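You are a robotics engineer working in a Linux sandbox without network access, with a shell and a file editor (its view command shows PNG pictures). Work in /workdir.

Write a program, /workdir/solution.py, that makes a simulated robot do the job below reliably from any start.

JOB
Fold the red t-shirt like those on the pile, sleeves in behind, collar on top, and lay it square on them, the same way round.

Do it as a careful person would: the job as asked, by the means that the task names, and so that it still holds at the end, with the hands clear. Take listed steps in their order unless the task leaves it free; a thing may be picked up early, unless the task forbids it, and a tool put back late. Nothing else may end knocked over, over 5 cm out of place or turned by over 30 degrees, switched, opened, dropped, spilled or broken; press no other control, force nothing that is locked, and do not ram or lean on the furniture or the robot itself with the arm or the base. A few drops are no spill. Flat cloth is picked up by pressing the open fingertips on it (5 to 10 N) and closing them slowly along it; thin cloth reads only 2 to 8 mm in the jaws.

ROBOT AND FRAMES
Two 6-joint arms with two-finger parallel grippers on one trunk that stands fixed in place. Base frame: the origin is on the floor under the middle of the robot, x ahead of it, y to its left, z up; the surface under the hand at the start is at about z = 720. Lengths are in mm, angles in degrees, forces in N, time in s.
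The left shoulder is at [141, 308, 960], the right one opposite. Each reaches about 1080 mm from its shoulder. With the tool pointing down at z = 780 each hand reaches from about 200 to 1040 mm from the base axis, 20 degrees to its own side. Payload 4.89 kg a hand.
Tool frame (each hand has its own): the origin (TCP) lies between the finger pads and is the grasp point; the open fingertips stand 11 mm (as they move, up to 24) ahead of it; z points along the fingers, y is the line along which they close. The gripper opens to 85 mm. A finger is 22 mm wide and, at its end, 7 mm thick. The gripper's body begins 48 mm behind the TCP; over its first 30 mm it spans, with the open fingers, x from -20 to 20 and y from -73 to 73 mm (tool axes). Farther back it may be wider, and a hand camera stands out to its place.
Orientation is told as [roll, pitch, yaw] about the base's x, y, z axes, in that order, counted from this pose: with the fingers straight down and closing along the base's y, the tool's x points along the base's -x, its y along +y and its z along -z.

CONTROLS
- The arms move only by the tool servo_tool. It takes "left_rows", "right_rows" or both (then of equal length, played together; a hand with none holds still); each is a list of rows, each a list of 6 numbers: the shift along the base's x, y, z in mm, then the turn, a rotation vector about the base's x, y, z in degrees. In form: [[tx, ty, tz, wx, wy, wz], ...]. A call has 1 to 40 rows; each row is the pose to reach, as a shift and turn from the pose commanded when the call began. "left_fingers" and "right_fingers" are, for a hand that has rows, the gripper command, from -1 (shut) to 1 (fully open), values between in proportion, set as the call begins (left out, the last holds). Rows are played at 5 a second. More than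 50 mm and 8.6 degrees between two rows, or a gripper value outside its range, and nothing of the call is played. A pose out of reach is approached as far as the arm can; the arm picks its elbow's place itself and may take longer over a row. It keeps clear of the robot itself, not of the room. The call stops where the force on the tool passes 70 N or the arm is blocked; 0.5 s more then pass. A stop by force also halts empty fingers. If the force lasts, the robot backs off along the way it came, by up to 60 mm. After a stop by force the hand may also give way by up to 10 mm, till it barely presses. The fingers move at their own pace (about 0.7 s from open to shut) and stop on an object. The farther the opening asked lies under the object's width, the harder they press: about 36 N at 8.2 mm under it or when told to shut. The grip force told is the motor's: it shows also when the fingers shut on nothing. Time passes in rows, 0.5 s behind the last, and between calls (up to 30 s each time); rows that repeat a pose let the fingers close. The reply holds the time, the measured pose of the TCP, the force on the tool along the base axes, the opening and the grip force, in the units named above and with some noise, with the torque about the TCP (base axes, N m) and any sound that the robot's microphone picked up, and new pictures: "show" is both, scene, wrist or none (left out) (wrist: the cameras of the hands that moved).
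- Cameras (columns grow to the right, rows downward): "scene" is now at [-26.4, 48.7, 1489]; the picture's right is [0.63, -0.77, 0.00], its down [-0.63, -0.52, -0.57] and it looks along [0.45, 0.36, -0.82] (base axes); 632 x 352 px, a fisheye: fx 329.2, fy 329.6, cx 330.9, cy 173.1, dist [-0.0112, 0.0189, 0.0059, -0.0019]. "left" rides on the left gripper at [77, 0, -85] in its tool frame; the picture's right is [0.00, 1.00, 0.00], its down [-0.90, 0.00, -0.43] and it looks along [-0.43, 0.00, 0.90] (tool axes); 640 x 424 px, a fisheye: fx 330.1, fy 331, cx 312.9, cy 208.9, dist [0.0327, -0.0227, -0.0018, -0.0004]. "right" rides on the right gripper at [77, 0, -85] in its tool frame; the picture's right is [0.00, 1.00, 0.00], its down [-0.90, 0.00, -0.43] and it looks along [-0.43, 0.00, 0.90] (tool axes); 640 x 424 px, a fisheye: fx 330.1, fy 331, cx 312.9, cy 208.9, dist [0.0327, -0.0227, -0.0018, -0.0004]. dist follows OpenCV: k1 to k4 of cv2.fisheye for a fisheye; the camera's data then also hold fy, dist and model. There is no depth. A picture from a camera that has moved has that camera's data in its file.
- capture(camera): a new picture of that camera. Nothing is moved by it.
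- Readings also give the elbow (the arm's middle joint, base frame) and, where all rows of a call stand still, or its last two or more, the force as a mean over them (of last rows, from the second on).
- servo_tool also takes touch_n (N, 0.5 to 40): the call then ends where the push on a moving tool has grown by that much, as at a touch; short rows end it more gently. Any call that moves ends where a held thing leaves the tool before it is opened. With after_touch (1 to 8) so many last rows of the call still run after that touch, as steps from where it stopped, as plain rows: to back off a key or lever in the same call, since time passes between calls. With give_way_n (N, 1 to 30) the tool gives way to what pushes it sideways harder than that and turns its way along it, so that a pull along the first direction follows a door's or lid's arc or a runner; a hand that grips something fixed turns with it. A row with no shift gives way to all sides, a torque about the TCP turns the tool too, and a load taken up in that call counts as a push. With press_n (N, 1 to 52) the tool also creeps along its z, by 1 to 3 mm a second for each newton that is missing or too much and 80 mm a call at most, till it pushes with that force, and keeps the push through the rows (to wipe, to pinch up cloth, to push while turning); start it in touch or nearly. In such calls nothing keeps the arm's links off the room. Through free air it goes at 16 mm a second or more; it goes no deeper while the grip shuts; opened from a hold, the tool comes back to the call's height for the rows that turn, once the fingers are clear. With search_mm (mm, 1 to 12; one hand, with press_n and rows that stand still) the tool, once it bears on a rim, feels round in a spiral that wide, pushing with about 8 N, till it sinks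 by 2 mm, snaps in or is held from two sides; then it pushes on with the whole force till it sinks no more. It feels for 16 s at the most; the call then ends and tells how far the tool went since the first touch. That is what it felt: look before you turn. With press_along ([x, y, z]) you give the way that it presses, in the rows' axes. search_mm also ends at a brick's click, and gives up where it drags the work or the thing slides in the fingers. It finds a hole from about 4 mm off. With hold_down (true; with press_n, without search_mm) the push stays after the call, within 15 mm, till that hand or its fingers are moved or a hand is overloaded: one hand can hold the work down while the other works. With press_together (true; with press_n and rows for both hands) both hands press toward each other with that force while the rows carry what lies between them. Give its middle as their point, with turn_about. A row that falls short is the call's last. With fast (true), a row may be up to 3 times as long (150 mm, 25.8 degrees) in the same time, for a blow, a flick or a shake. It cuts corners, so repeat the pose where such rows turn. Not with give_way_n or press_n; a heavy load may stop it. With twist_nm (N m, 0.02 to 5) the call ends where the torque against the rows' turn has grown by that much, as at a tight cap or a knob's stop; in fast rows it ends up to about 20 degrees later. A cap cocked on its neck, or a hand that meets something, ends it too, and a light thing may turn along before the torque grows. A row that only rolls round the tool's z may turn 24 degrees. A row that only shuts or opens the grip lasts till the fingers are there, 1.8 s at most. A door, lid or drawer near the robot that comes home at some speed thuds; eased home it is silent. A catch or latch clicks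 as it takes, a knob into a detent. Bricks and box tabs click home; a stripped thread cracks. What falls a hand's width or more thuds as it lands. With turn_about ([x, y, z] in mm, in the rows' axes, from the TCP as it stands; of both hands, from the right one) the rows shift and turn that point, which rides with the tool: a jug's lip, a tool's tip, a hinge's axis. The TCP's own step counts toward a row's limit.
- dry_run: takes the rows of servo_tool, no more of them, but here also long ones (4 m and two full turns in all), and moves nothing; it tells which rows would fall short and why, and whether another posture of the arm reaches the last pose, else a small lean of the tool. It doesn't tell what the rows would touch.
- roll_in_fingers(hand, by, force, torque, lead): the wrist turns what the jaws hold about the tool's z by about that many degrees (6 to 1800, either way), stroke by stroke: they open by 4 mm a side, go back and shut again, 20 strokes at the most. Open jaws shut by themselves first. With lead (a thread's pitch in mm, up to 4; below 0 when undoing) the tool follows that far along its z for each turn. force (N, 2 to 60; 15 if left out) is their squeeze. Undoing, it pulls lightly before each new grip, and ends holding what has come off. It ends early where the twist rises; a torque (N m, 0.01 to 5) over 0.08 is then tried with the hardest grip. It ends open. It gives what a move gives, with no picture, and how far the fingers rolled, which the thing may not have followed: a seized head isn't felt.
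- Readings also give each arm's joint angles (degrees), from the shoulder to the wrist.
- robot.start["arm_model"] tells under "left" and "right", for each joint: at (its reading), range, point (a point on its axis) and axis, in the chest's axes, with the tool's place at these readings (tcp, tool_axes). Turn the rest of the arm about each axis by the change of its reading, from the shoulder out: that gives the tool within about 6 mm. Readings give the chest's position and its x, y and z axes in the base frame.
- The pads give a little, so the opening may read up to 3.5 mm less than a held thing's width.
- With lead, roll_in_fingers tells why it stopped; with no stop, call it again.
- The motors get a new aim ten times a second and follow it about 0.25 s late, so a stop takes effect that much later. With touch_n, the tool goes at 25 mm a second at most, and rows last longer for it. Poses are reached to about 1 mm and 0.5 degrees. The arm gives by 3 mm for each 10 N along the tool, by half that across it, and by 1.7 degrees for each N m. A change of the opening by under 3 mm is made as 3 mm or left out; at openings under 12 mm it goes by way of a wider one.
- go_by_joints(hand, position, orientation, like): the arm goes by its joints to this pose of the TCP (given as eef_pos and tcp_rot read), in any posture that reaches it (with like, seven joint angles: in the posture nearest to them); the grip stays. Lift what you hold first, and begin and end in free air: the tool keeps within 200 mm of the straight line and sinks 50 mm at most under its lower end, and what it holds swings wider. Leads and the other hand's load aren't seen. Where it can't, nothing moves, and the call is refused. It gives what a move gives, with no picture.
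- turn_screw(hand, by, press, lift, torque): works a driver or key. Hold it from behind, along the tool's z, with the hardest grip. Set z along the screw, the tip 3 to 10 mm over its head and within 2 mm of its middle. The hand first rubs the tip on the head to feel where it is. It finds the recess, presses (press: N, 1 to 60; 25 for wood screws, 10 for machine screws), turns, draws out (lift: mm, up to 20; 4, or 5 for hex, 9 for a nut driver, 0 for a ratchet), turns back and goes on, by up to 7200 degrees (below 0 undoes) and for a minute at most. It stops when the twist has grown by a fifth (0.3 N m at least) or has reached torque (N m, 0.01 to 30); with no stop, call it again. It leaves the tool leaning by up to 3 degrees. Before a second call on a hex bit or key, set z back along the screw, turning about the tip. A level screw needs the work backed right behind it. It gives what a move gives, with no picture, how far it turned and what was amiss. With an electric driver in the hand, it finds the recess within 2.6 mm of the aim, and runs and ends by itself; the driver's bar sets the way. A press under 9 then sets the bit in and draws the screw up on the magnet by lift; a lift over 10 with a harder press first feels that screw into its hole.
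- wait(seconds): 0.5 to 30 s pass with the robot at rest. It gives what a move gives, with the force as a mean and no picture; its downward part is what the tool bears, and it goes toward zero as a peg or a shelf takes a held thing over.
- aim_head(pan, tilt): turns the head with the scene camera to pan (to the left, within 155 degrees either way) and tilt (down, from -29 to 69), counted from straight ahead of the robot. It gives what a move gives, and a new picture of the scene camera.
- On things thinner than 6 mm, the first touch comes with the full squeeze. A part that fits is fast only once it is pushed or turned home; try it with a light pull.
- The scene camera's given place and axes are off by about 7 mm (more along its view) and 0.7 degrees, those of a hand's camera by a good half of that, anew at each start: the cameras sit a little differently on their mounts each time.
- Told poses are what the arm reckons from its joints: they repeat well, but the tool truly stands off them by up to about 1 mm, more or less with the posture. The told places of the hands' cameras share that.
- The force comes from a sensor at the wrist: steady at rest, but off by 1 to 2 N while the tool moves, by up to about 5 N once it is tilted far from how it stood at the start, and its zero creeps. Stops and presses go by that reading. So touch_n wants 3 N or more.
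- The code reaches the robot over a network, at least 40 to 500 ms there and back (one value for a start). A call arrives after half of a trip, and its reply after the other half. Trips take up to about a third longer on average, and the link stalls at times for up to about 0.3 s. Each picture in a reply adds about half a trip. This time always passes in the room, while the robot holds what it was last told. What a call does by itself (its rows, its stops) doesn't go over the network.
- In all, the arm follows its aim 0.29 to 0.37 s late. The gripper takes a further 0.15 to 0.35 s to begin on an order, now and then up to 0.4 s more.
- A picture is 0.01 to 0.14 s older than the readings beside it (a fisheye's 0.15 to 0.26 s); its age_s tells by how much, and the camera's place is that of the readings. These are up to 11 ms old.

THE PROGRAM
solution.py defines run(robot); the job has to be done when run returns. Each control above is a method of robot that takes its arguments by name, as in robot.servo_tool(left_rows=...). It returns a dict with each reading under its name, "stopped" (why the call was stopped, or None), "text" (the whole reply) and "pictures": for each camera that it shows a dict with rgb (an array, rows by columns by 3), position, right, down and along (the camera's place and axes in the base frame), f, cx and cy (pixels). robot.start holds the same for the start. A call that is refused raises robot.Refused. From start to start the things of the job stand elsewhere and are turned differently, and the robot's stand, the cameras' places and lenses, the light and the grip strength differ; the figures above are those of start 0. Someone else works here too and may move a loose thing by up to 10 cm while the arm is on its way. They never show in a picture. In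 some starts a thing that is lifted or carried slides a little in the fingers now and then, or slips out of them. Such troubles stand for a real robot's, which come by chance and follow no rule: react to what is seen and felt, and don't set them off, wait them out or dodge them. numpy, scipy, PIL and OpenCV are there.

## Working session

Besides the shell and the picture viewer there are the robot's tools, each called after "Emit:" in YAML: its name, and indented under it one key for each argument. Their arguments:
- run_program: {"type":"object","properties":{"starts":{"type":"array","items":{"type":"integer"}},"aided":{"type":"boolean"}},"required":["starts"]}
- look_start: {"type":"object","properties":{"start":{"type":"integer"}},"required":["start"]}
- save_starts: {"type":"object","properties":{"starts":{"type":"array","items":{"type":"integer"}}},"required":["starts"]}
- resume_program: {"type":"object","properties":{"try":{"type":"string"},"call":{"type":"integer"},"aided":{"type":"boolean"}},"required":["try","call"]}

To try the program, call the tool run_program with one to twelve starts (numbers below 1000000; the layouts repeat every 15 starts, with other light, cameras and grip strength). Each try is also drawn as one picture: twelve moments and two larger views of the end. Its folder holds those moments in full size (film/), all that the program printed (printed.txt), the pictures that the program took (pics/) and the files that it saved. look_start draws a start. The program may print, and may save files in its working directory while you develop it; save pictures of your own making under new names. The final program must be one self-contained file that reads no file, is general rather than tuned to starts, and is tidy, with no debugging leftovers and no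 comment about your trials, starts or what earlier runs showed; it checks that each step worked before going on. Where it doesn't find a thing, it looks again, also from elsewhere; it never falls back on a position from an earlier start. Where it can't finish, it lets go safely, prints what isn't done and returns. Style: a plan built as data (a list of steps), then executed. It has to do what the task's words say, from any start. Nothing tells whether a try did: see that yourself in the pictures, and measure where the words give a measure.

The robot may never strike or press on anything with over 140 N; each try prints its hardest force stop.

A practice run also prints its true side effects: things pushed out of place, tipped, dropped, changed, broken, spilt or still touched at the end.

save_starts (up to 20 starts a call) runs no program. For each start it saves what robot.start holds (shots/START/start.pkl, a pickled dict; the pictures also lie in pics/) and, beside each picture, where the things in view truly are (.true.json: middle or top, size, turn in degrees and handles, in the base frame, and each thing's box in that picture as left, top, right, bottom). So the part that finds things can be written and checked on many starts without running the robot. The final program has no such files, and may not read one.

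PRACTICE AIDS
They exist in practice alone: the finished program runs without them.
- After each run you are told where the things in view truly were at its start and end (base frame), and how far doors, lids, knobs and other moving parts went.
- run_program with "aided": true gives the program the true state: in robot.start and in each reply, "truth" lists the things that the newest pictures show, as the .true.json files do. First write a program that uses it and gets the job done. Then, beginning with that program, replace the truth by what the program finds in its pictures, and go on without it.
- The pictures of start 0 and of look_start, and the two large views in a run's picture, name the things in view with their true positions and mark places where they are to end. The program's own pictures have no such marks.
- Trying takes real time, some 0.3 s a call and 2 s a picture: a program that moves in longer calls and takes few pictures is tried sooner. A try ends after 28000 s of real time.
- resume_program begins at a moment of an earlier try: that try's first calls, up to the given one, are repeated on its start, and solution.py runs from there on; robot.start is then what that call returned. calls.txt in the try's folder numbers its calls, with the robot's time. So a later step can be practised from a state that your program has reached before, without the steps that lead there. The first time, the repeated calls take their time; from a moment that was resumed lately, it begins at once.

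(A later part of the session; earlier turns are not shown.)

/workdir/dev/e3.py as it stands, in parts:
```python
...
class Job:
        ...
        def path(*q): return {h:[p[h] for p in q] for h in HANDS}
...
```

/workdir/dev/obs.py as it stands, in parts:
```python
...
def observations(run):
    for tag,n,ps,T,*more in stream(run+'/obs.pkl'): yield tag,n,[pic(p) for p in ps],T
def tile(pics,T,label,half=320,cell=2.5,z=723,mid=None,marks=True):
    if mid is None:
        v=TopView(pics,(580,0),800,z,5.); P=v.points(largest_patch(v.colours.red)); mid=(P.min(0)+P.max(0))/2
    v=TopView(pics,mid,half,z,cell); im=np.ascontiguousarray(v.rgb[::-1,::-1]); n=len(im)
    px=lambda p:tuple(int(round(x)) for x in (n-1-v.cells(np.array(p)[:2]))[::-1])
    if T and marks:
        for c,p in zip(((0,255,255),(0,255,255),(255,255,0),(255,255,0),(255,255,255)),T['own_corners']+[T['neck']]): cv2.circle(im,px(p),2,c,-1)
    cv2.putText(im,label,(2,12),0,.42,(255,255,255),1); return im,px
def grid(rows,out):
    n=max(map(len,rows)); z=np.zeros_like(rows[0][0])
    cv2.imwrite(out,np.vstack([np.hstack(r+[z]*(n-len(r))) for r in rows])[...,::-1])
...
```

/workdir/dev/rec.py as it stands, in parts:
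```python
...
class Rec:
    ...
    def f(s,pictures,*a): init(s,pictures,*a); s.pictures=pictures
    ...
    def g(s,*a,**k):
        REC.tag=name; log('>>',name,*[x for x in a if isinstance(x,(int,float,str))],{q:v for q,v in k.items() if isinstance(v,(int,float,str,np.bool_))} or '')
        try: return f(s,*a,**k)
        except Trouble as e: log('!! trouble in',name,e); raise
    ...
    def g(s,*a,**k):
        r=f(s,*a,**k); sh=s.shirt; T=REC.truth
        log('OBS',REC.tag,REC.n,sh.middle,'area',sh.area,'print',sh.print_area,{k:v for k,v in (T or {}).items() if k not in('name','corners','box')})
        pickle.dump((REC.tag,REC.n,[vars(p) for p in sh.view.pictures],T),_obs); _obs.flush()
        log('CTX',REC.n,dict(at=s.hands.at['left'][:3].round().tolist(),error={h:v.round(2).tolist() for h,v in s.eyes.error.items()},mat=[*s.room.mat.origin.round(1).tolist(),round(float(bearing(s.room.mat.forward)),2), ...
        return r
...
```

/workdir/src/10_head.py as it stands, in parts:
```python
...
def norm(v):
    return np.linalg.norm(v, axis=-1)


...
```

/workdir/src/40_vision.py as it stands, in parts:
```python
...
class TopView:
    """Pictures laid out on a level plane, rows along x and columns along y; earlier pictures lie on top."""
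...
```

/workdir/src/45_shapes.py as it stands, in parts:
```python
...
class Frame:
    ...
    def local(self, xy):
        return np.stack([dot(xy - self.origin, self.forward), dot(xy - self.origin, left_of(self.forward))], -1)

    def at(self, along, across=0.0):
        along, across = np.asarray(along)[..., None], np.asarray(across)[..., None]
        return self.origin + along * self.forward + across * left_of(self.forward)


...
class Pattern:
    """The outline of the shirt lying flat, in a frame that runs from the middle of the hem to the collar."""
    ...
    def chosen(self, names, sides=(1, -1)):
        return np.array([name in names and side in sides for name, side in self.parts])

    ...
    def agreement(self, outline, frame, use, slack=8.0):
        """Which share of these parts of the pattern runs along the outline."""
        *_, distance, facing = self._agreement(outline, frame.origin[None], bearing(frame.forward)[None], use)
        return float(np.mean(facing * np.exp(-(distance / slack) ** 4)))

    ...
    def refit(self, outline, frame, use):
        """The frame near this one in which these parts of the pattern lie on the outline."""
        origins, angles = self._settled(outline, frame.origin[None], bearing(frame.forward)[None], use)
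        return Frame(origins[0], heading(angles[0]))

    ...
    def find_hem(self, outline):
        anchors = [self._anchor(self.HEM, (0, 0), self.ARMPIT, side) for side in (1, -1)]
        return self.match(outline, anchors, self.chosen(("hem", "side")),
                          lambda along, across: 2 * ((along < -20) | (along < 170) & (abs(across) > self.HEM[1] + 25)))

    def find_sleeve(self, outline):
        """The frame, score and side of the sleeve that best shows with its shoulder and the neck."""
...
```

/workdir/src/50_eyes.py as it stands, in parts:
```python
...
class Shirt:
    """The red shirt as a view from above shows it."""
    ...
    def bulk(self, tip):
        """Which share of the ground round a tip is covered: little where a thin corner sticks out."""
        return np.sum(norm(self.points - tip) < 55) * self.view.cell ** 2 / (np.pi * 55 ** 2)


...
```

View /workdir/view/a.png

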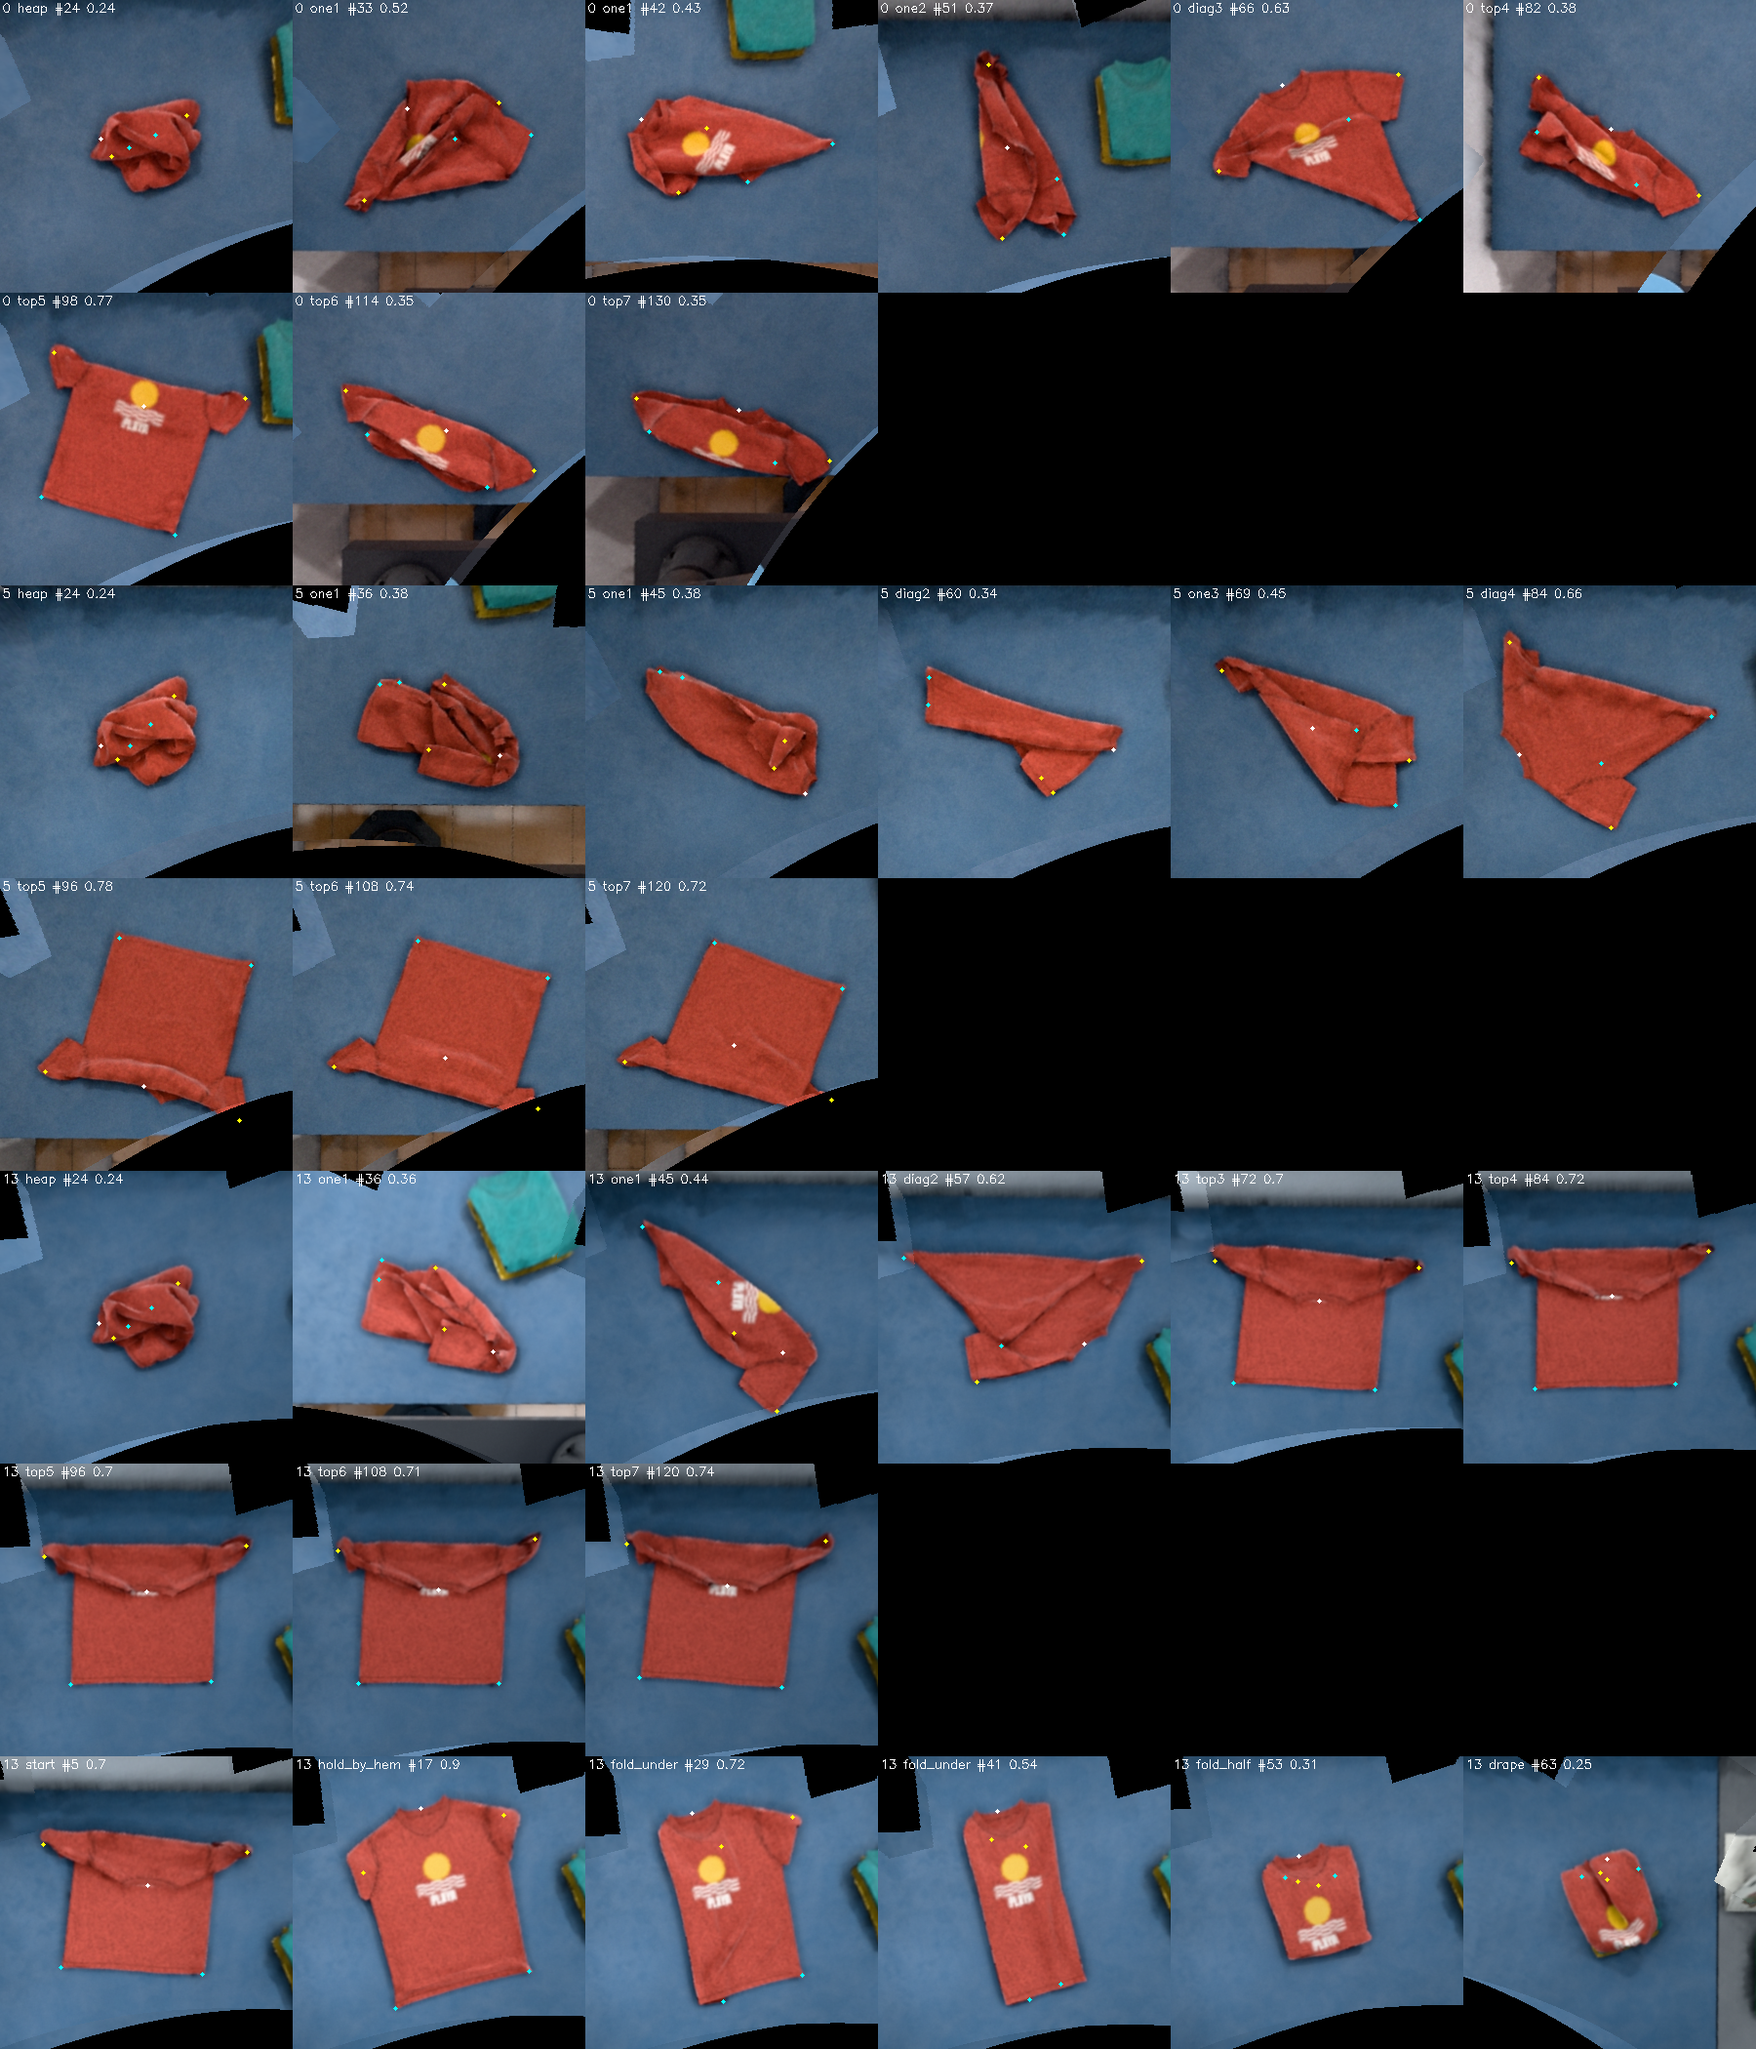

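```bash
cd /workdir && cat > dev/seq.py <<'E'
import sys; sys.path.insert(0,'/workdir/dev')
from obs import *
half=float(sys.argv[2]); cell=float(sys.argv[3]); per=int(sys.argv[4]); ims=[]; flat=[]
for r in sys.argv[5:]:
    r,*sel=r.split(':'); row=[]
    for tag,n,ps,T in observations('runs/'+r):
        if sel and not any(tag.startswith(s) for s in sel[0].split(',')): continue
        z=T['centre'][2] if T else 724
        row.append(tile(ps,T,f"{r.split('start')[1]} {tag[:14]} #{n} {T['lies_open'] if T else ''}",half,cell,z)[0])
    if per<0: flat+=row
    else: ims+=[row[i:i+per] for i in range(0,len(row),per)]
if per<0: ims=[flat[i:i-per] for i in range(0,len(flat),-per)]
grid(ims,sys.argv[1])
E
python3 dev/seq.py view/a.png 190 1.0 -4 011_start13 013_start13 010_start13; cat runs/011_start13/log.txt | cut -c1-230 | grep -v CTX | tail -32; cat runs/013_start13/log.txt | cut -c1-230 | grep -v CTX | tail -32
```

```text
#1 [1] t=233.5 n=0 seconds=0.5 
context {'at': [507.0, 181.0, 1220.0], 'error': {'left': [-1.45, 0.68], 'right': [4.36, 0.03]}, 'mat': [591.0, 42.0, 89.87, 1196.0, 797.0], 'pile': [605.0, -297.0, 24.0, 216, 175], 'near': [570.0, 104.0], 'var': {'kind': 'flip'}}
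#2 [3] t=234.9 n=3 left=1.0 right=1.0  |l 503 196 1219.5 r -12 6 10 F -1 -0 -1 w85.2 |r 535 -9 1219.7 r 12 5 11 F 1 -0 -0 w84.7
OBS start 4 [571. 103.] area 80912.0 print 6520.0 {'centre': [589.0, 114.0, 727.0], 'top_z': 742.0, 'own_corners': [[353.0, 91.0, 722.0], [388.0, 21.0, 721.0], [714.0, 178.0, 726.0], [699.0, 100.0, 721.0]], 'lies_open': 0.54, 'nec
strip [429.3 188. ]
tuck 0.0 16.012551502682697
#5 [11] t=238.3 n=8 left=0.32 right=0.32  |l 551 172 808.2 r -0 0 -76 F -1 -0 -1 w56.4 |r 583 40 807.8 r -0 -0 103 F 1 -0 0 w55.9
#6 [15] t=239.4 n=1   |l 552 172 761.7 r -0 -0 -76 F -0 -0 -0 w56.4 |r 583 39 762.3 r -0 -0 103 F 1 -0 0 w55.9
#7 [30] t=241.3 n=6 touch_n=6 touch |l 552 172 744.2 r -0 -0 -76 F -2 -0 3 w56.4
#8 [48] t=243.2 n=6 touch_n=6 touch |r 583 40 744.2 r -0 -0 103 F -0 -1 3 w55.9
#9 [132] t=249.0 n=1 left=-1.0 right=-1.0  |l 552 172 748.3 r 0 -0 -76 F -0 0 9 w7.9 |r 583 40 748.0 r -0 -0 103 F 1 0 9 w6.5
#10 [175] t=251.5 n=9 show=both  |l 453 148 969.1 r 0 -0 -76 F -0 -1 -1 w7.2 |r 485 16 968.1 r 0 0 103 F 1 -0 -0 w6.0
#11 [213] t=254.0 n=7 show=both  |l 580 179 867.4 r 0 -0 -76 F 0 -0 -1 w7.2 |r 612 46 867.0 r 0 0 103 F 0 -0 -0 w6.0
#12 [242] t=256.4 n=7 show=scene  |l 706 209 766.5 r -0 -0 -76 F -1 -0 0 w7.2 |r 738 76 766.3 r 0 0 103 F 0 -1 1 w6.5
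#13 [268] t=259.4 n=9 left=-0.29 right=-0.29  |l 745 218 856.1 r 0 -0 -76 F -1 0 -1 w30.0 |r 777 85 855.0 r 0 0 103 F 1 -1 -0 w30.5
#14 [272] t=262.9 n=8 left=1.0 right=1.0  |l 472 191 1219.4 r -11 6 10 F -1 -0 -1 w85.2 |r 509 -12 1219.9 r 11 6 11 F 0 -0 -1 w85.2
#17 [278] t=265.1 n=4 left=1.0 right=1.0  |l 589 206 1220.0 r -11 6 9 F -1 -0 -0 w85.2 |r 572 -38 1219.9 r 14 -0 10 F -0 -0 0 w85.2
OBS start 19 [655.3 114.7] area 43476.0 print 0.0 {'centre': [657.0, 128.0, 731.0], 'top_z': 751.0, 'own_corners': [[547.0, 147.0, 722.0], [576.0, 44.0, 724.0], [585.0, 103.0, 728.0], [600.0, 118.0, 733.0]], 'lies_open': 0.3, 'nec
packet [211.6 211.7]
room 10.48707331427022 {'right': array([ 0.,  0.,  0.,  0.,  0.,  0.,  0.,  0.,  0.,  0.,  0.,  5.,  9., 14., 19., 23., 28.])}
#20 [286] t=269.2 n=8 right=0.41  |l 484 492 1219.5 r 0 0 10 F -1 0 -0 w85.2 |r 733 147 807.2 r -0 0 104 F 0 0 0 w60.5
#21 [293] t=271.0 n=1   |r 733 148 761.6 r -0 0 104 F 0 -0 0 w60.5
#22 [310] t=272.9 n=6 touch_n=6 touch |r 733 147 744.1 r 0 0 104 F -0 -0 3 w60.5
#23 [341] t=275.8 n=1 right=-1.0  |r 733 148 748.4 r -0 -0 104 F -1 0 9 w6.5
#24 [368] t=278.2 n=8 show=both  |r 588 110 930.1 r -0 -0 104 F 0 -0 -1 w6.0
#25 [400] t=281.9 n=14 show=both  |r 774 -222 923.2 r -0 -0 114 F 0 -1 0 w6.0
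#26 [422] t=283.7 n=5 show=both  |r 668 -269 903.9 r -5 -0 114 F 1 -0 -0 w6.0
#27 [442] t=285.4 n=4 show=both  |r 605 -297 864.9 r -14 0 114 F 1 -0 -0 w6.0
#28 [475] t=288.1 n=6 show=both  |r 509 -339 804.4 r -28 0 114 F 1 -0 -0 w5.3
#29 [504] t=292.2 n=9 right=-0.2  |r 468 -358 893.8 r -28 0 114 F -0 -0 -0 w34.3
#30 [508] t=295.5 n=12 left=1.0 right=1.0  |l 500 -59 1219.5 r -17 -8 -24 F -0 -0 -0 w85.2 |r 516 -367 1218.7 r 11 6 -26 F 0 -0 -0 w84.7
OBS start 32 [ 582. -310.] area 37428.0 print 4500.0 {'centre': [583.0, -308.0, 777.0], 'top_z': 807.0, 'own_corners': [[656.0, -239.0, 772.0], [695.0, -313.0, 775.0], [658.0, -282.0, 791.0], [630.0, -285.0, 782.0]], 'lies_open': 
#1 [2] t=297.4 n=0 seconds=0.5 
context {'at': [500.0, -59.0, 1220.0], 'error': {'left': [-1.45, 0.68], 'right': [4.36, 0.03]}, 'mat': [591.0, 42.0, 89.87, 1196.0, 797.0], 'pile': [605.0, -297.0, 24.0, 216, 175], 'near': [582.0, -310.0], 'var': {}}
#2 [4] t=298.7 n=3 left=1.0 right=1.0  |l 486 -71 1220.4 r -17 -8 -27 F -1 -0 -1 w85.2 |r 490 -377 1220.1 r 12 6 -28 F 0 -0 0 w84.7
OBS start 4 [ 582. -311.] area 37520.0 print 4520.0 {'centre': [583.0, -308.0, 777.0], 'top_z': 807.0, 'own_corners': [[656.0, -239.0, 772.0], [695.0, -313.0, 775.0], [658.0, -282.0, 791.0], [630.0, -285.0, 782.0]], 'lies_open': 0
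#5 [13] t=303.2 n=10 right=0.06  |l 484 492 1219.7 r -0 0 9 F -1 -1 -1 w85.2 |r 653 -296 879.8 r 0 0 24 F 0 -0 -0 w44.9
#6 [16] t=304.3 n=2 show=wrist  |r 653 -296 830.1 r 0 0 24 F 0 -0 1 w44.9
#7 [39] t=307.1 n=11 touch_n=4 touch |r 653 -296 791.9 r 0 0 24 F 0 -0 3 w45.1
#8 [57] t=308.4 n=3 press_n=9 show=wrist right=0.06  |r 653 -296 790.9 r 0 0 24 F -1 -1 8 w45.6
#9 [79] t=310.2 n=3 press_n=9 show=wrist right=0.29  |r 653 -296 788.5 r 0 -0 24 F -1 -0 8 w55.9
#10 [101] t=312.0 n=3 press_n=9 show=wrist right=0.53  |r 653 -296 785.9 r 0 -0 24 F -1 -0 7 w66.5
#11 [122] t=313.8 n=3 press_n=9 show=wrist right=0.76  |r 653 -296 782.9 r 0 -0 24 F 0 -1 7 w76.3
#12 [142] t=315.6 n=3 press_n=9 show=wrist right=1.0  |r 653 -296 779.7 r 0 -0 24 F 0 -0 5 w86.4
#13 [153] t=317.6 n=5   |r 652 -296 877.7 r 0 -0 24 F 0 -0 -1 w85.2
#14 [157] t=321.1 n=10 left=1.0 right=1.0  |l 500 -59 1220.3 r -17 -8 -25 F -1 -0 -1 w85.2 |r 515 -368 1217.6 r 12 6 -26 F -0 -0 -0 w85.2
OBS start 16 [ 582. -306.] area 39564.0 print 5416.0 {'centre': [583.0, -308.0, 775.0], 'top_z': 805.0, 'own_corners': [[651.0, -229.0, 769.0], [701.0, -324.0, 774.0], [662.0, -284.0, 777.0], [629.0, -279.0, 773.0]], 'lies_open': 
#17 [165] t=325.0 n=10 right=0.06  |l 484 492 1220.0 r -0 0 9 F -1 -1 -0 w85.2 |r 610 -315 878.0 r 0 0 24 F 0 -0 -0 w45.1
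#18 [168] t=326.1 n=2 show=wrist  |r 611 -315 828.6 r 0 0 24 F 0 -0 1 w45.1
#19 [185] t=328.8 n=11 touch_n=4 touch |r 611 -315 792.0 r 0 0 24 F 0 -1 2 w45.1
#20 [201] t=330.2 n=3 press_n=9 show=wrist right=0.06  |r 611 -315 790.6 r 0 0 24 F -0 -1 7 w45.6
#21 [227] t=332.7 n=3 press_n=9 show=wrist right=0.29  |r 611 -315 788.3 r 0 -0 24 F 0 0 8 w56.4
#22 [246] t=334.5 n=3 press_n=9 show=wrist right=0.53  |r 611 -315 786.0 r 0 0 24 F 0 -1 7 w66.5
#23 [262] t=336.1 n=3 press_n=9 show=wrist right=0.76  |r 611 -315 782.8 r 0 -0 24 F -0 -0 7 w76.8
#24 [281] t=337.9 n=3 press_n=9 show=wrist right=1.0  |r 610 -315 779.4 r 0 -0 24 F -1 0 5 w86.4
#25 [295] t=339.7 n=5   |r 611 -315 878.3 r 0 -0 24 F 0 -1 -0 w84.7
#26 [299] t=343.3 n=10 left=1.0 right=1.0  |l 500 -59 1219.8 r -17 -8 -26 F -1 -1 -1 w85.2 |r 516 -367 1218.1 r 11 6 -26 F 0 -1 -0 w84.7
OBS start 28 [ 583. -306.] area 39952.0 print 5504.0 {'centre': [584.0, -310.0, 775.0], 'top_z': 804.0, 'own_corners': [[651.0, -229.0, 768.0], [702.0, -326.0, 775.0], [663.0, -286.0, 775.0], [631.0, -282.0, 775.0]], 'lies_open': 
```

View /workdir/view/a.png

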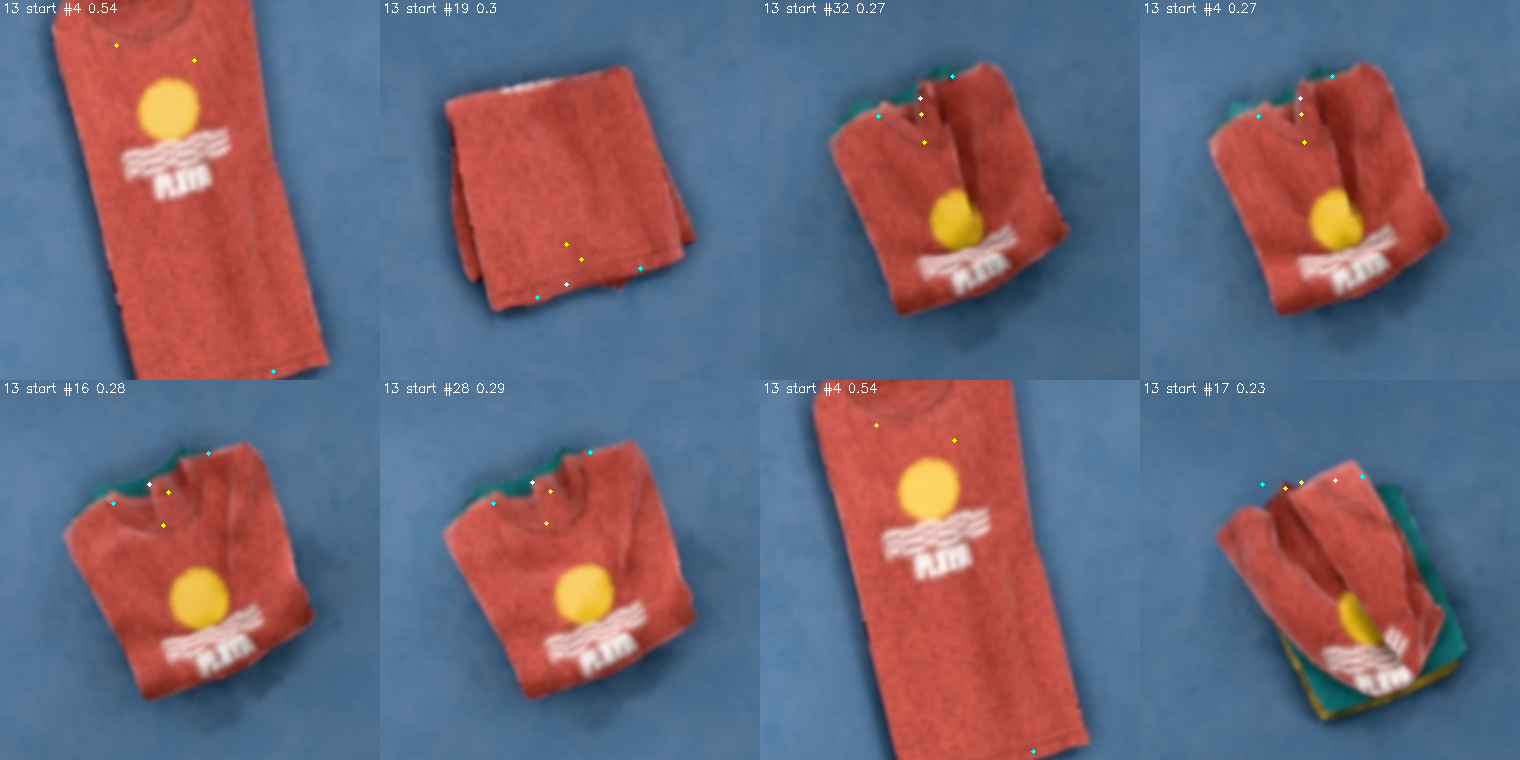

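```bash
cd /workdir && grep -n -i -A3 "dry\|would" runs/005_start13/log.txt | cut -c1-700 | head -20; grep -n "STOP" runs/005_start*/log.txt | cut -c1-330 | head; python3 - <<'E'
import json,glob
for i in range(15):
    th={}
    for c in ('scene','left','right'):
        for t in json.load(open(f'/workdir/shots/{i}/pics/000_{c}.true.json'))['things']: th[t['name']]=t
    print(i,[(k[:12],t['centre'],t.get('yaw')) for k,t in th.items()])
E
grep -h "^mat" runs/005_start*/log.txt; ls runs/013_start13 runs/013_start13/film | head -40
```

```text
33:left hand would fall short: row 11, 12, 13 (row 11: the arm would meet the other arm; short by 4.0 mm and 0.0 degrees; another posture of the arm reaches the last pose)
34:right hand would fall short: row 12, 13 (row 12: the arm would meet the other arm; short by 10.0 mm and 0.0 degrees; another posture of the arm reaches the last pose)
35:left hand would fall short: row 11, 12, 13 (row 11: the arm would meet the other arm; short by 4.0 mm and 0.0 degrees; another posture of the arm reaches the last pose)
36:right hand would fall short: row 12, 13 (row 12: the arm would meet the other arm; short by 10.0 mm and 0.0 degrees; another posture of the arm reaches the last pose)
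37-#22 [64] t=28.1 heap n=6 fast=True left_fingers=1.0 right_fingers=1.0  |l 498 230 1220.0 r -12 0 13 F -1 -0 -1 w85.2 |r 549 10 1219.9 r 12 0 13 F 0 -0 -0 w85.2
38-      left joints allow a turn about the tool's z of: [190.0, -160.0] / right joints allow a turn about the tool's z of: [160.0, -180.0]
39-#23 heap capture {'camera': 'left'}
runs/005_start0/log.txt:45:#27 [98] t=31.0 heap> n=7 touch_n=6 STOP row 7 (left hand): the force on the tool changed by as much as w |l 735 188 745.3 r 0 -0 126 F -0 -0 2 w45.6
runs/005_start0/log.txt:64:#36 [369] t=55.4 one1> n=7 touch_n=6 STOP row 7 (left hand): the force on the tool changed by as much as w |l 509 290 744.6 r -0 0 -70 F -1 -0 2 w45.0
runs/005_start0/log.txt:86:#45 [585] t=82.2 one1> n=7 touch_n=6 STOP row 7 (left hand): the force on the tool changed by as much as w |l 412 112 744.9 r 0 0 8 F -1 -1 3 w45.6
runs/005_start0/log.txt:108:#54 [946] t=109.5 one2> n=7 touch_n=6 STOP row 7 (left hand): the force on the tool changed by as much as w |l 940 254 744.8 r 0 0 18 F -0 -0 2 w45.3
runs/005_start0/log.txt:110:#55 [983] t=111.7 one2> n=7 touch_n=6 STOP row 7 (right hand): the force on the tool changed by as much as  |r 563 82 744.0 r 0 0 18 F -0 -1 3 w45.3
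runs/005_start0/log.txt:116:#58 [1186] t=124.4 one2> n=6 touch_n=3.5 STOP row 6 (right hand): the force on the tool changed by as much as  |l 894 506 1159.4 r -11 -5 68 F -0 -3 0 w6.8 |r 761 12 1159.6 r -12 -16 70 F -0 2 0 w4.0
runs/005_start0/log.txt:141:#69 [1367] t=144.0 diag3> n=7 touch_n=6 STOP row 7 (left hand): the force on the tool changed by as much as w |l 423 617 747.3 r -0 -0 48 F -0 -1 3 w40.3
runs/005_start0/log.txt:143:#70 [1411] t=146.1 diag3> n=7 touch_n=6 STOP row 7 (right hand): the force on the tool changed by as much as  |r 619 233 744.6 r 0 0 50 F 0 -0 2 w40.0
runs/005_start0/log.txt:147:#72 [1619] t=154.8 diag3> n=14  STOP row 13 (left hand): the arm was blocked (arm near the other arm) |l 458 682 1172.6 r 0 0 9 F -1 -1 1 w4.0 |r 371 274 1172.2 r 3 -2 12 F -2 0 0 w3.7
runs/005_start0/log.txt:176:#85 [1782] t=176.0 top4> n=7 touch_n=6 STOP row 7 (left hand): the force on the tool changed by as much as w |l 623 729 746.8 r -0 0 112 F -0 -1 3 w40.3
0 [('red t-shirt', [660.0, 274.0, 746.0], None), ('folded teal ', [822.0, -91.0, 751.0], -85.0), ('folded yello', [823.0, -85.0, 730.0], -87.0)]
1 [('red t-shirt', [614.0, 126.0, 746.0], None), ('folded teal ', [580.0, -341.0, 751.0], -96.0), ('folded yello', [579.0, -342.0, 730.0], -98.0)]
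2 [('red t-shirt', [587.0, -317.0, 746.0], None), ('folded teal ', [384.0, -684.0, 751.0], -145.0), ('folded yello', [382.0, -683.0, 730.0], -147.0)]
3 [('red t-shirt', [680.0, 63.0, 746.0], None), ('folded teal ', [609.0, -300.0, 751.0], -92.0), ('folded yello', [607.0, -299.0, 730.0], -94.0)]
4 [('red t-shirt', [610.0, 98.0, 746.0], None), ('folded teal ', [598.0, -295.0, 751.0], -78.0), ('folded yello', [597.0, -286.0, 730.0], -80.0)]
5 [('red t-shirt', [763.0, 280.0, 746.0], None), ('folded teal ', [826.0, -187.0, 751.0], -77.0), ('folded yello', [825.0, -178.0, 730.0], -79.0)]
6 [('red t-shirt', [659.0, 150.0, 746.0], None), ('folded teal ', [719.0, -170.0, 751.0], -105.0), ('folded yello', [717.0, -168.0, 730.0], -107.0)]
7 [('red t-shirt', [665.0, 156.0, 746.0], None), ('folded teal ', [587.0, -323.0, 751.0], -115.0), ('folded yello', [585.0, -314.0, 730.0], -118.0)]
8 [('red t-shirt', [440.0, -408.0, 746.0], None)]
9 [('red t-shirt', [622.0, 74.0, 746.0], None), ('folded teal ', [692.0, -231.0, 751.0], -80.0), ('folded yello', [692.0, -222.0, 730.0], -83.0)]
10 [('red t-shirt', [735.0, 131.0, 746.0], None), ('folded teal ', [767.0, -275.0, 751.0], -69.0), ('folded yello', [764.0, -271.0, 730.0], -71.0)]
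11 [('red t-shirt', [566.0, -467.0, 746.0], None), ('folded teal ', [173.0, -756.0, 751.0], -111.0), ('folded yello', [172.0, -753.0, 730.0], -113.0)]
12 [('red t-shirt', [749.0, 181.0, 746.0], None), ('folded teal ', [799.0, -127.0, 751.0], -55.0), ('folded yello', [794.0, -129.0, 730.0], -58.0)]
13 [('red t-shirt', [600.0, 145.0, 746.0], None), ('folded teal ', [605.0, -297.0, 751.0], -66.0), ('folded yello', [602.0, -296.0, 730.0], -68.0)]
14 [('red t-shirt', [609.0, 49.0, 746.0], None), ('folded teal ', [718.0, -277.0, 751.0], -57.0), ('folded yello', [713.0, -279.0, 730.0], -60.0)]
mat [[229.0, -353.0], [1037.0, -353.0], [1037.0, 867.0], [229.0, 867.0]]
mat [[185.0, 593.0], [190.0, -622.0], [996.0, -618.0], [991.0, 596.0]]
mat [[222.0, -561.0], [1040.0, -569.0], [1053.0, 647.0], [234.0, 655.0]]
mat [[270.0, -527.0], [1100.0, -533.0], [1108.0, 694.0], [278.0, 699.0]]
mat [[153.0, -556.0], [1007.0, -572.0], [1030.0, 672.0], [176.0, 688.0]]
mat [[118.0, -837.0], [1016.0, -876.0], [1085.0, 699.0], [187.0, 738.0]]
mat [[189.0, 595.0], [194.0, -613.0], [996.0, -610.0], [991.0, 599.0]]
mat [[170.0, -613.0], [989.0, -616.0], [993.0, 600.0], [174.0, 602.0]]
mat [[286.0, -426.0], [1098.0, -426.0], [1098.0, 802.0], [286.0, 802.0]]
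mat [[193.0, 700.0], [193.0, -512.0], [997.0, -512.0], [997.0, 700.0]]
mat [[165.0, -567.0], [1053.0, -579.0], [1070.0, 657.0], [182.0, 669.0]]
mat [[220.0, -612.0], [1051.0, -621.0], [1065.0, 601.0], [234.0, 610.0]]
runs/013_start13:
calls.txt
film
film.png
log.txt
obs.pkl
pics
printed.txt
shots.pkl
solution.py

runs/013_start13/film:
00_232s.png
01_249s.png
02_263s.png
03_263s.png
04_278s.png
05_296s.png
06_296s.png
07_312s.png
08_329s.png
09_329s.png
10_344s.png
11_344s.png
```

```bash
cd /workdir && cat dev/p4.py dev/p5.py dev/v4.py; cat > dev/q1.py <<'E'
import sys; sys.path.insert(0,'/workdir/dev')
from obs import *
import glob
P=Pattern()
for r in sorted(glob.glob('runs/00[5-9]_*')):
    for tag,n,ps,T in observations(r):
        if tag.startswith(('heap','one','fold','drape')): continue
        try: sh=Shirt(TopView(ps,T['centre'][:2],480,724,2.))
        except Trouble: continue
        o=sh.outline; f,h=P.find_hem(o); g,s,side=P.find_sleeve(o); S=np.array(T['own_corners'])[2:,:2]
        tips=[g.at(*(P.TIP*(1,k))) for k in (side,-side)]; c=o.ring[o.corners]; near=[c[np.argmin(norm(c-t))] for t in tips]
        use=P.chosen(('neck','shoulder')); u=P.refit(o,f,use)
        print(r[5:],tag,n,'open',T['lies_open'],'area',int(sh.area/1000),'print',int(sh.print_area),'hem %.2f top %.2f'%(h,P.agreement(o,u,use)),f.local(u.at(412)).round(),'| sl %.2f'%s,[int(norm(a-b)) for a,b in zip(near,tips)],'true',[int(norm(S-a).min()) for a in near],'gap',int(norm(near[0]-near[1])),'bulk %.2f'%sh.bulk(near[1]))
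E
python3 dev/q1.py
```

```text
import sys; sys.path.insert(0,'/workdir/dev')
from obs import *
for r in (0,1,3,4,5,6,7,9,10,12,13,14):
    for tag,n,ps,T in observations(f'runs/005_start{r}'):
        if tag!='heap': continue
        S=Shirt(TopView(ps,T['centre'][:2],480,724,2.)); O=S.outline; c=S.points.mean(0)
        print(r,[(round(S.bulk(p),2),round(norm(p-c)),round(np.sum(norm(S.points-p)<120)*4/np.pi/120**2,2)) for p in sorted(O.ring[O.corners],key=S.bulk)[:3]]); break
import sys; sys.path.insert(0,'/workdir/dev')
from obs import *
S=pickle.load(open('shots/0/start.pkl','rb')); arms={h:Arm(S['arm_model'][h],np.array([0,0,960.])) for h in HANDS}; R=Room(arms)
def gap(l,r):
    P={h:pose_from_reading(q[:3],q[3:],0) for h,q in zip(HANDS,(l,r))}; f=[arms[h].balls(P[h])[0] for h in HANDS]
    g=norm(f[0][:,None]-f[1][None])-Arm.RADII[:,None]-Arm.RADII; return g.min().round(),np.unravel_index(g.argmin(),g.shape)
print('blocked',gap([458,682,1172.6,0,0,9],[371,274,1172.2,3,-2,12]),gap([320,-29,906.4,0,0,-126],[488,117,901.9,0,0,58]))
import re
L=[]
for f in glob.glob('runs/0*/log.txt'):
    for l in open(f):
        m=re.findall(r'\|[lr] (\S+) (\S+) (\S+) r (\S+) (\S+) (\S+)',l)
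        if len(m)==2 and 'blocked' not in l: L.append((*gap(*np.array(m,float)),f,l[:8]))
for q in sorted(L,key=lambda q:q[0])[:8]: print(q)
for run,n,tip in (('009_start13',53,None),('012_start13',16,None),('011_start13',19,None),('011_start13',32,None),('013_start13',28,None),('009_start13',41,0),('009_start13',29,0)):
    for tag,k,ps,T in observations('runs/'+run):
        if k!=n: continue
        z=780 if n in(32,28) else 727 if tip==0 else 734
        Sh=Shirt(TopView(ps,T['centre'][:2],480,z,2.)); ring=Sh.outline.ring; P=Rectangle.fitted(ring).facing(heading(14)).reaching(ring)
        print(run,n,P.origin.round(),bearing(P.forward).round(1),P.size.round(),'rear',P.at(-P.size[0]/2).round())
exec(open('dev/obs.py').read().split("if __name__")[0])
ims=[]
for s,tg in ((0,'diag3'),(6,'diag2'),(5,'diag4'),(12,'top6'),(3,'top7'),(13,'diag2')):
    for tag,n,ps,T in observations(f'runs/005_start{s}'):
        if tag==tg: ims.append(tile(ps,T,f'{s} {tag}',275,1.)[0])
grid([ims[:3],ims[3:]],'view/a.png')
for s in (1,6,9,13,5):
    for tag,n,ps,T in observations(f'runs/005_start{s}'):
        c=np.array(T['own_corners'])
        if tag[:3]=='top': print(round(norm(c[0]-c[1])),end=' ')
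005_start0 diag3 66 open 0.63 area 93 print 2764 hem 0.35 top 0.41 [383.  -7.] | sl 0.93 [13, 24] true [13, 10] gap 472 bulk 0.32
005_start0 top4 82 open 0.38 area 54 print 2276 hem 0.30 top 0.19 [364.   1.] | sl 0.58 [26, 84] true [14, 172] gap 417 bulk 0.30
005_start0 top5 98 open 0.77 area 115 print 3740 hem 0.94 top 0.00 [401.   4.] | sl 0.73 [5, 93] true [344, 78] gap 421 bulk 0.40
005_start0 top6 114 open 0.35 area 51 print 3244 hem 0.31 top 0.08 [399.  29.] | sl 0.57 [25, 92] true [12, 70] gap 430 bulk 0.37
005_start0 top7 130 open 0.35 area 51 print 3236 hem 0.30 top 0.36 [458.  18.] | sl 0.64 [29, 109] true [15, 11] gap 471 bulk 0.28
005_start1 diag2 57 open 0.59 area 88 print 0 hem 0.41 top 0.00 [412.   0.] | sl 0.94 [5, 21] true [6, 18] gap 475 bulk 0.19
005_start1 top3 73 open 0.66 area 100 print 0 hem 0.90 top 0.00 [412.   0.] | sl 0.73 [0, 45] true [304, 22] gap 463 bulk 0.23
005_start1 top4 86 open 0.75 area 112 print 0 hem 0.92 top 0.06 [374. -21.] | sl 0.70 [6, 68] true [332, 10] gap 488 bulk 0.23
005_start1 top5 102 open 0.66 area 103 print 0 hem 0.99 top 0.00 [412.   0.] | sl 0.72 [1, 56] true [303, 21] gap 459 bulk 0.24
005_start1 top6 115 open 0.76 area 114 print 0 hem 0.99 top 0.07 [376. -18.] | sl 0.72 [5, 85] true [307, 90] gap 427 bulk 0.42
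005_start1 top7 131 open 0.69 area 103 print 0 hem 0.99 top 0.00 [412.   0.] | sl 0.71 [4, 57] true [295, 16] gap 459 bulk 0.22
005_start10 diag2 57 open 0.49 area 74 print 488 hem 0.45 top 0.09 [414.   1.] | sl 0.64 [12, 117] true [12, 73] gap 386 bulk 0.24
005_start10 top3 73 open 0.49 area 72 print 0 hem 0.68 top 0.09 [413.  -1.] | sl 0.68 [10, 265] true [43, 262] gap 305 bulk 0.26
005_start10 top4 89 open 0.49 area 72 print 284 hem 0.58 top 0.00 [412.  -0.] | sl 0.71 [9, 292] true [16, 255] gap 271 bulk 0.36
005_start10 top5 102 open 0.7 area 109 print 980 hem 0.81 top 0.00 [411.   0.] | sl 0.75 [6, 129] true [326, 7] gap 501 bulk 0.26
005_start10 top6 115 open 0.74 area 111 print 1104 hem 0.87 top 0.00 [394.   1.] | sl 0.73 [5, 83] true [340, 76] gap 442 bulk 0.42
005_start12 diag2 60 open 0.43 area 64 print 1376 hem 0.43 top 0.00 [412.   0.] | sl 0.88 [7, 229] true [12, 205] gap 310 bulk 0.21
005_start12 diag4 84 open 0.54 area 83 print 4868 hem 0.46 top 0.36 [425.   4.] | sl 0.73 [5, 51] true [12, 2] gap 478 bulk 0.20
005_start12 top5 97 open 0.79 area 121 print 4544 hem 0.96 top 0.17 [363.   1.] | sl 0.73 [4, 94] true [341, 97] gap 427 bulk 0.40
005_start12 top6 110 open 0.86 area 129 print 5216 hem 0.93 top 0.60 [363.   6.] | sl 0.73 [5, 88] true [335, 92] gap 427 bulk 0.43
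005_start13 diag2 57 open 0.62 area 92 print 0 hem 0.31 top 0.00 [412.  -0.] | sl 0.92 [3, 51] true [8, 2] gap 466 bulk 0.23
005_start13 top3 72 open 0.7 area 104 print 0 hem 0.97 top 0.00 [412.  -0.] | sl 0.72 [1, 58] true [276, 7] gap 494 bulk 0.20
005_start13 top4 84 open 0.72 area 106 print 0 hem 0.98 top 0.00 [412.  -0.] | sl 0.72 [1, 76] true [288, 9] gap 503 bulk 0.20
005_start13 top5 96 open 0.7 area 107 print 0 hem 0.97 top 0.00 [411.   0.] | sl 0.73 [1, 86] true [291, 15] gap 512 bulk 0.24
005_start13 top6 108 open 0.71 area 108 print 504 hem 0.99 top 0.00 [409.   0.] | sl 0.72 [3, 102] true [300, 10] gap 517 bulk 0.20
005_start13 top7 120 open 0.74 area 110 print 1000 hem 0.99 top 0.00 [403.   3.] | sl 0.72 [2, 116] true [299, 14] gap 528 bulk 0.21
005_start3 diag2 57 open 0.5 area 77 print 0 hem 0.47 top 0.07 [405.  -4.] | sl 0.80 [7, 214] true [12, 180] gap 319 bulk 0.35
005_start3 diag4 78 open 0.54 area 83 print 0 hem 0.37 top 0.00 [412.   0.] | sl 0.91 [12, 42] true [13, 41] gap 461 bulk 0.24
005_start3 top5 93 open 0.64 area 99 print 0 hem 0.90 top 0.00 [412.   0.] | sl 0.73 [0, 65] true [294, 14] gap 469 bulk 0.32
005_start3 top6 108 open 0.85 area 128 print 0 hem 0.95 top 0.63 [369. -11.] | sl 0.71 [3, 66] true [320, 85] gap 445 bulk 0.40
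005_start3 top7 118 open 0.8 area 124 print 3360 hem 0.54 top 0.58 [402. -14.] | sl 0.78 [13, 118] true [303, 18] gap 412 bulk 0.39
005_start3 top8 133 open 0.74 area 117 print 3544 hem 0.97 top 0.16 [363.   1.] | sl 0.71 [3, 75] true [313, 52] gap 446 bulk 0.40
005_start4 diag2 60 open 0.36 area 51 print 0 hem 0.39 top 0.00 [412.   0.] | sl 0.78 [8, 288] true [8, 233] gap 252 bulk 0.24
005_start4 diag4 85 open 0.38 area 57 print 0 hem 0.45 top 0.05 [380.  17.] | sl 0.68 [13, 294] true [323, 369] gap 261 bulk 0.25
005_start5 diag2 60 open 0.34 area 52 print 0 hem 0.43 top 0.00 [412.   0.] | sl 0.71 [9, 309] true [15, 211] gap 226 bulk 0.27
005_start5 diag4 84 open 0.66 area 105 print 0 hem 0.36 top 0.69 [432. -38.] | sl 0.93 [11, 20] true [10, 22] gap 502 bulk 0.21
005_start5 top5 96 open 0.78 area 119 print 0 hem 0.96 top 0.19 [349.  20.] | sl 0.71 [2, 67] true [356, 90] gap 453 bulk 0.41
005_start5 top6 108 open 0.74 area 113 print 0 hem 0.93 top 0.06 [373.  18.] | sl 0.72 [1, 65] true [303, 83] gap 453 bulk 0.41
005_start5 top7 120 open 0.72 area 107 print 0 hem 0.91 top 0.00 [406.   3.] | sl 0.71 [0, 206] true [257, 15] gap 537 bulk 0.22
005_start6 diag2 57 open 0.65 area 100 print 1600 hem 0.39 top 0.00 [412.  -0.] | sl 0.94 [14, 34] true [11, 29] gap 465 bulk 0.40
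005_start6 top3 72 open 0.69 area 107 print 0 hem 0.87 top 0.00 [410.   1.] | sl 0.72 [1, 97] true [291, 26] gap 507 bulk 0.24
005_start6 top4 84 open 0.72 area 111 print 0 hem 0.92 top 0.00 [406.   0.] | sl 0.72 [2, 77] true [308, 46] gap 456 bulk 0.41
005_start6 top5 96 open 0.73 area 113 print 0 hem 0.93 top 0.23 [355.   4.] | sl 0.73 [2, 80] true [316, 55] gap 456 bulk 0.39
005_start6 top6 108 open 0.73 area 113 print 0 hem 0.95 top 0.24 [353.   4.] | sl 0.73 [2, 75] true [320, 56] gap 452 bulk 0.38
005_start6 top7 120 open 0.74 area 114 print 0 hem 0.95 top 0.24 [354.  -1.] | sl 0.72 [3, 80] true [319, 63] gap 451 bulk 0.38
005_start6 top8 132 open 0.74 area 115 print 0 hem 0.96 top 0.21 [355.  -0.] | sl 0.73 [3, 78] true [316, 67] gap 446 bulk 0.37
005_start7 diag4 81 open 0.39 area 57 print 2600 hem 0.45 top 0.00 [412.   0.] | sl 0.64 [7, 349] true [50, 183] gap 199 bulk 0.30
005_start7 diag6 111 open 0.27 area 39 print 0 hem 0.51 top 0.00 [412.  -0.] | sl 0.74 [2, 161] true [93, 95] gap 343 bulk 0.38
005_start9 diag2 60 open 0.51 area 76 print 4048 hem 0.40 top 0.00 [412.   0.] | sl 0.97 [11, 120] true [14, 56] gap 384 bulk 0.26
005_start9 top3 76 open 0.72 area 110 print 0 hem 0.95 top 0.08 [396.   8.] | sl 0.72 [0, 112] true [269, 11] gap 470 bulk 0.32
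005_start9 top4 89 open 0.77 area 118 print 0 hem 0.98 top 0.09 [370.  14.] | sl 0.72 [2, 76] true [294, 90] gap 442 bulk 0.42
005_start9 top5 102 open 0.77 area 119 print 0 hem 0.99 top 0.21 [356.   6.] | sl 0.71 [3, 79] true [306, 95] gap 437 bulk 0.44
005_start9 top6 115 open 0.78 area 120 print 0 hem 0.98 top 0.23 [358.   3.] | sl 0.72 [3, 75] true [303, 92] gap 441 bulk 0.42
006_start13 start 5 open 0.7 area 104 print 0 hem 0.97 top 0.00 [412.  -0.] | sl 0.72 [0, 56] true [276, 7] gap 496 bulk 0.20
006_start13 hold_by_hem 21 open 0.88 area 134 print 6648 hem 0.99 top 0.98 [399.  -6.] | sl 0.69 [2, 107] true [290, 32] gap 502 bulk 0.31
006_start13 hold_by_hem 37 open 0.9 area 135 print 0 hem 0.98 top 0.93 [394.   9.] | sl 0.85 [17, 47] true [10, 19] gap 449 bulk 0.30
007_start1 start 5 open 0.66 area 99 print 0 hem 0.87 top 0.00 [412.   0.] | sl 0.73 [1, 46] true [306, 22] gap 464 bulk 0.22
007_start1 hold_by_hem 21 open 0.88 area 134 print 4300 hem 0.99 top 0.99 [400.   5.] | sl 0.70 [1, 134] true [297, 54] gap 483 bulk 0.37
007_start1 hold_by_hem 37 open 0.87 area 131 print 0 hem 0.97 top 0.92 [386.  -4.] | sl 0.94 [10, 73] true [3, 44] gap 424 bulk 0.35
008_start13 start 5 open 0.7 area 104 print 0 hem 0.97 top 0.00 [412.  -0.] | sl 0.72 [0, 58] true [276, 6] gap 495 bulk 0.20
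008_start13 hold_by_hem 24 open 0.85 area 127 print 0 hem 0.63 top 0.65 [390.   9.] | sl 0.79 [4, 64] true [14, 30] gap 436 bulk 0.31
008_start13 tidy_sleeves 29 open 0.89 area 133 print 0 hem 0.65 top 0.88 [385.  -4.] | sl 0.90 [10, 9] true [9, 12] gap 497 bulk 0.30
009_start13 start 5 open 0.7 area 104 print 0 hem 0.97 top 0.00 [412.  -0.] | sl 0.72 [0, 58] true [276, 6] gap 495 bulk 0.20
009_start13 hold_by_hem 17 open 0.9 area 135 print 6716 hem 0.80 top 0.98 [410. -10.] | sl 0.71 [5, 117] true [310, 31] gap 513 bulk 0.32
```

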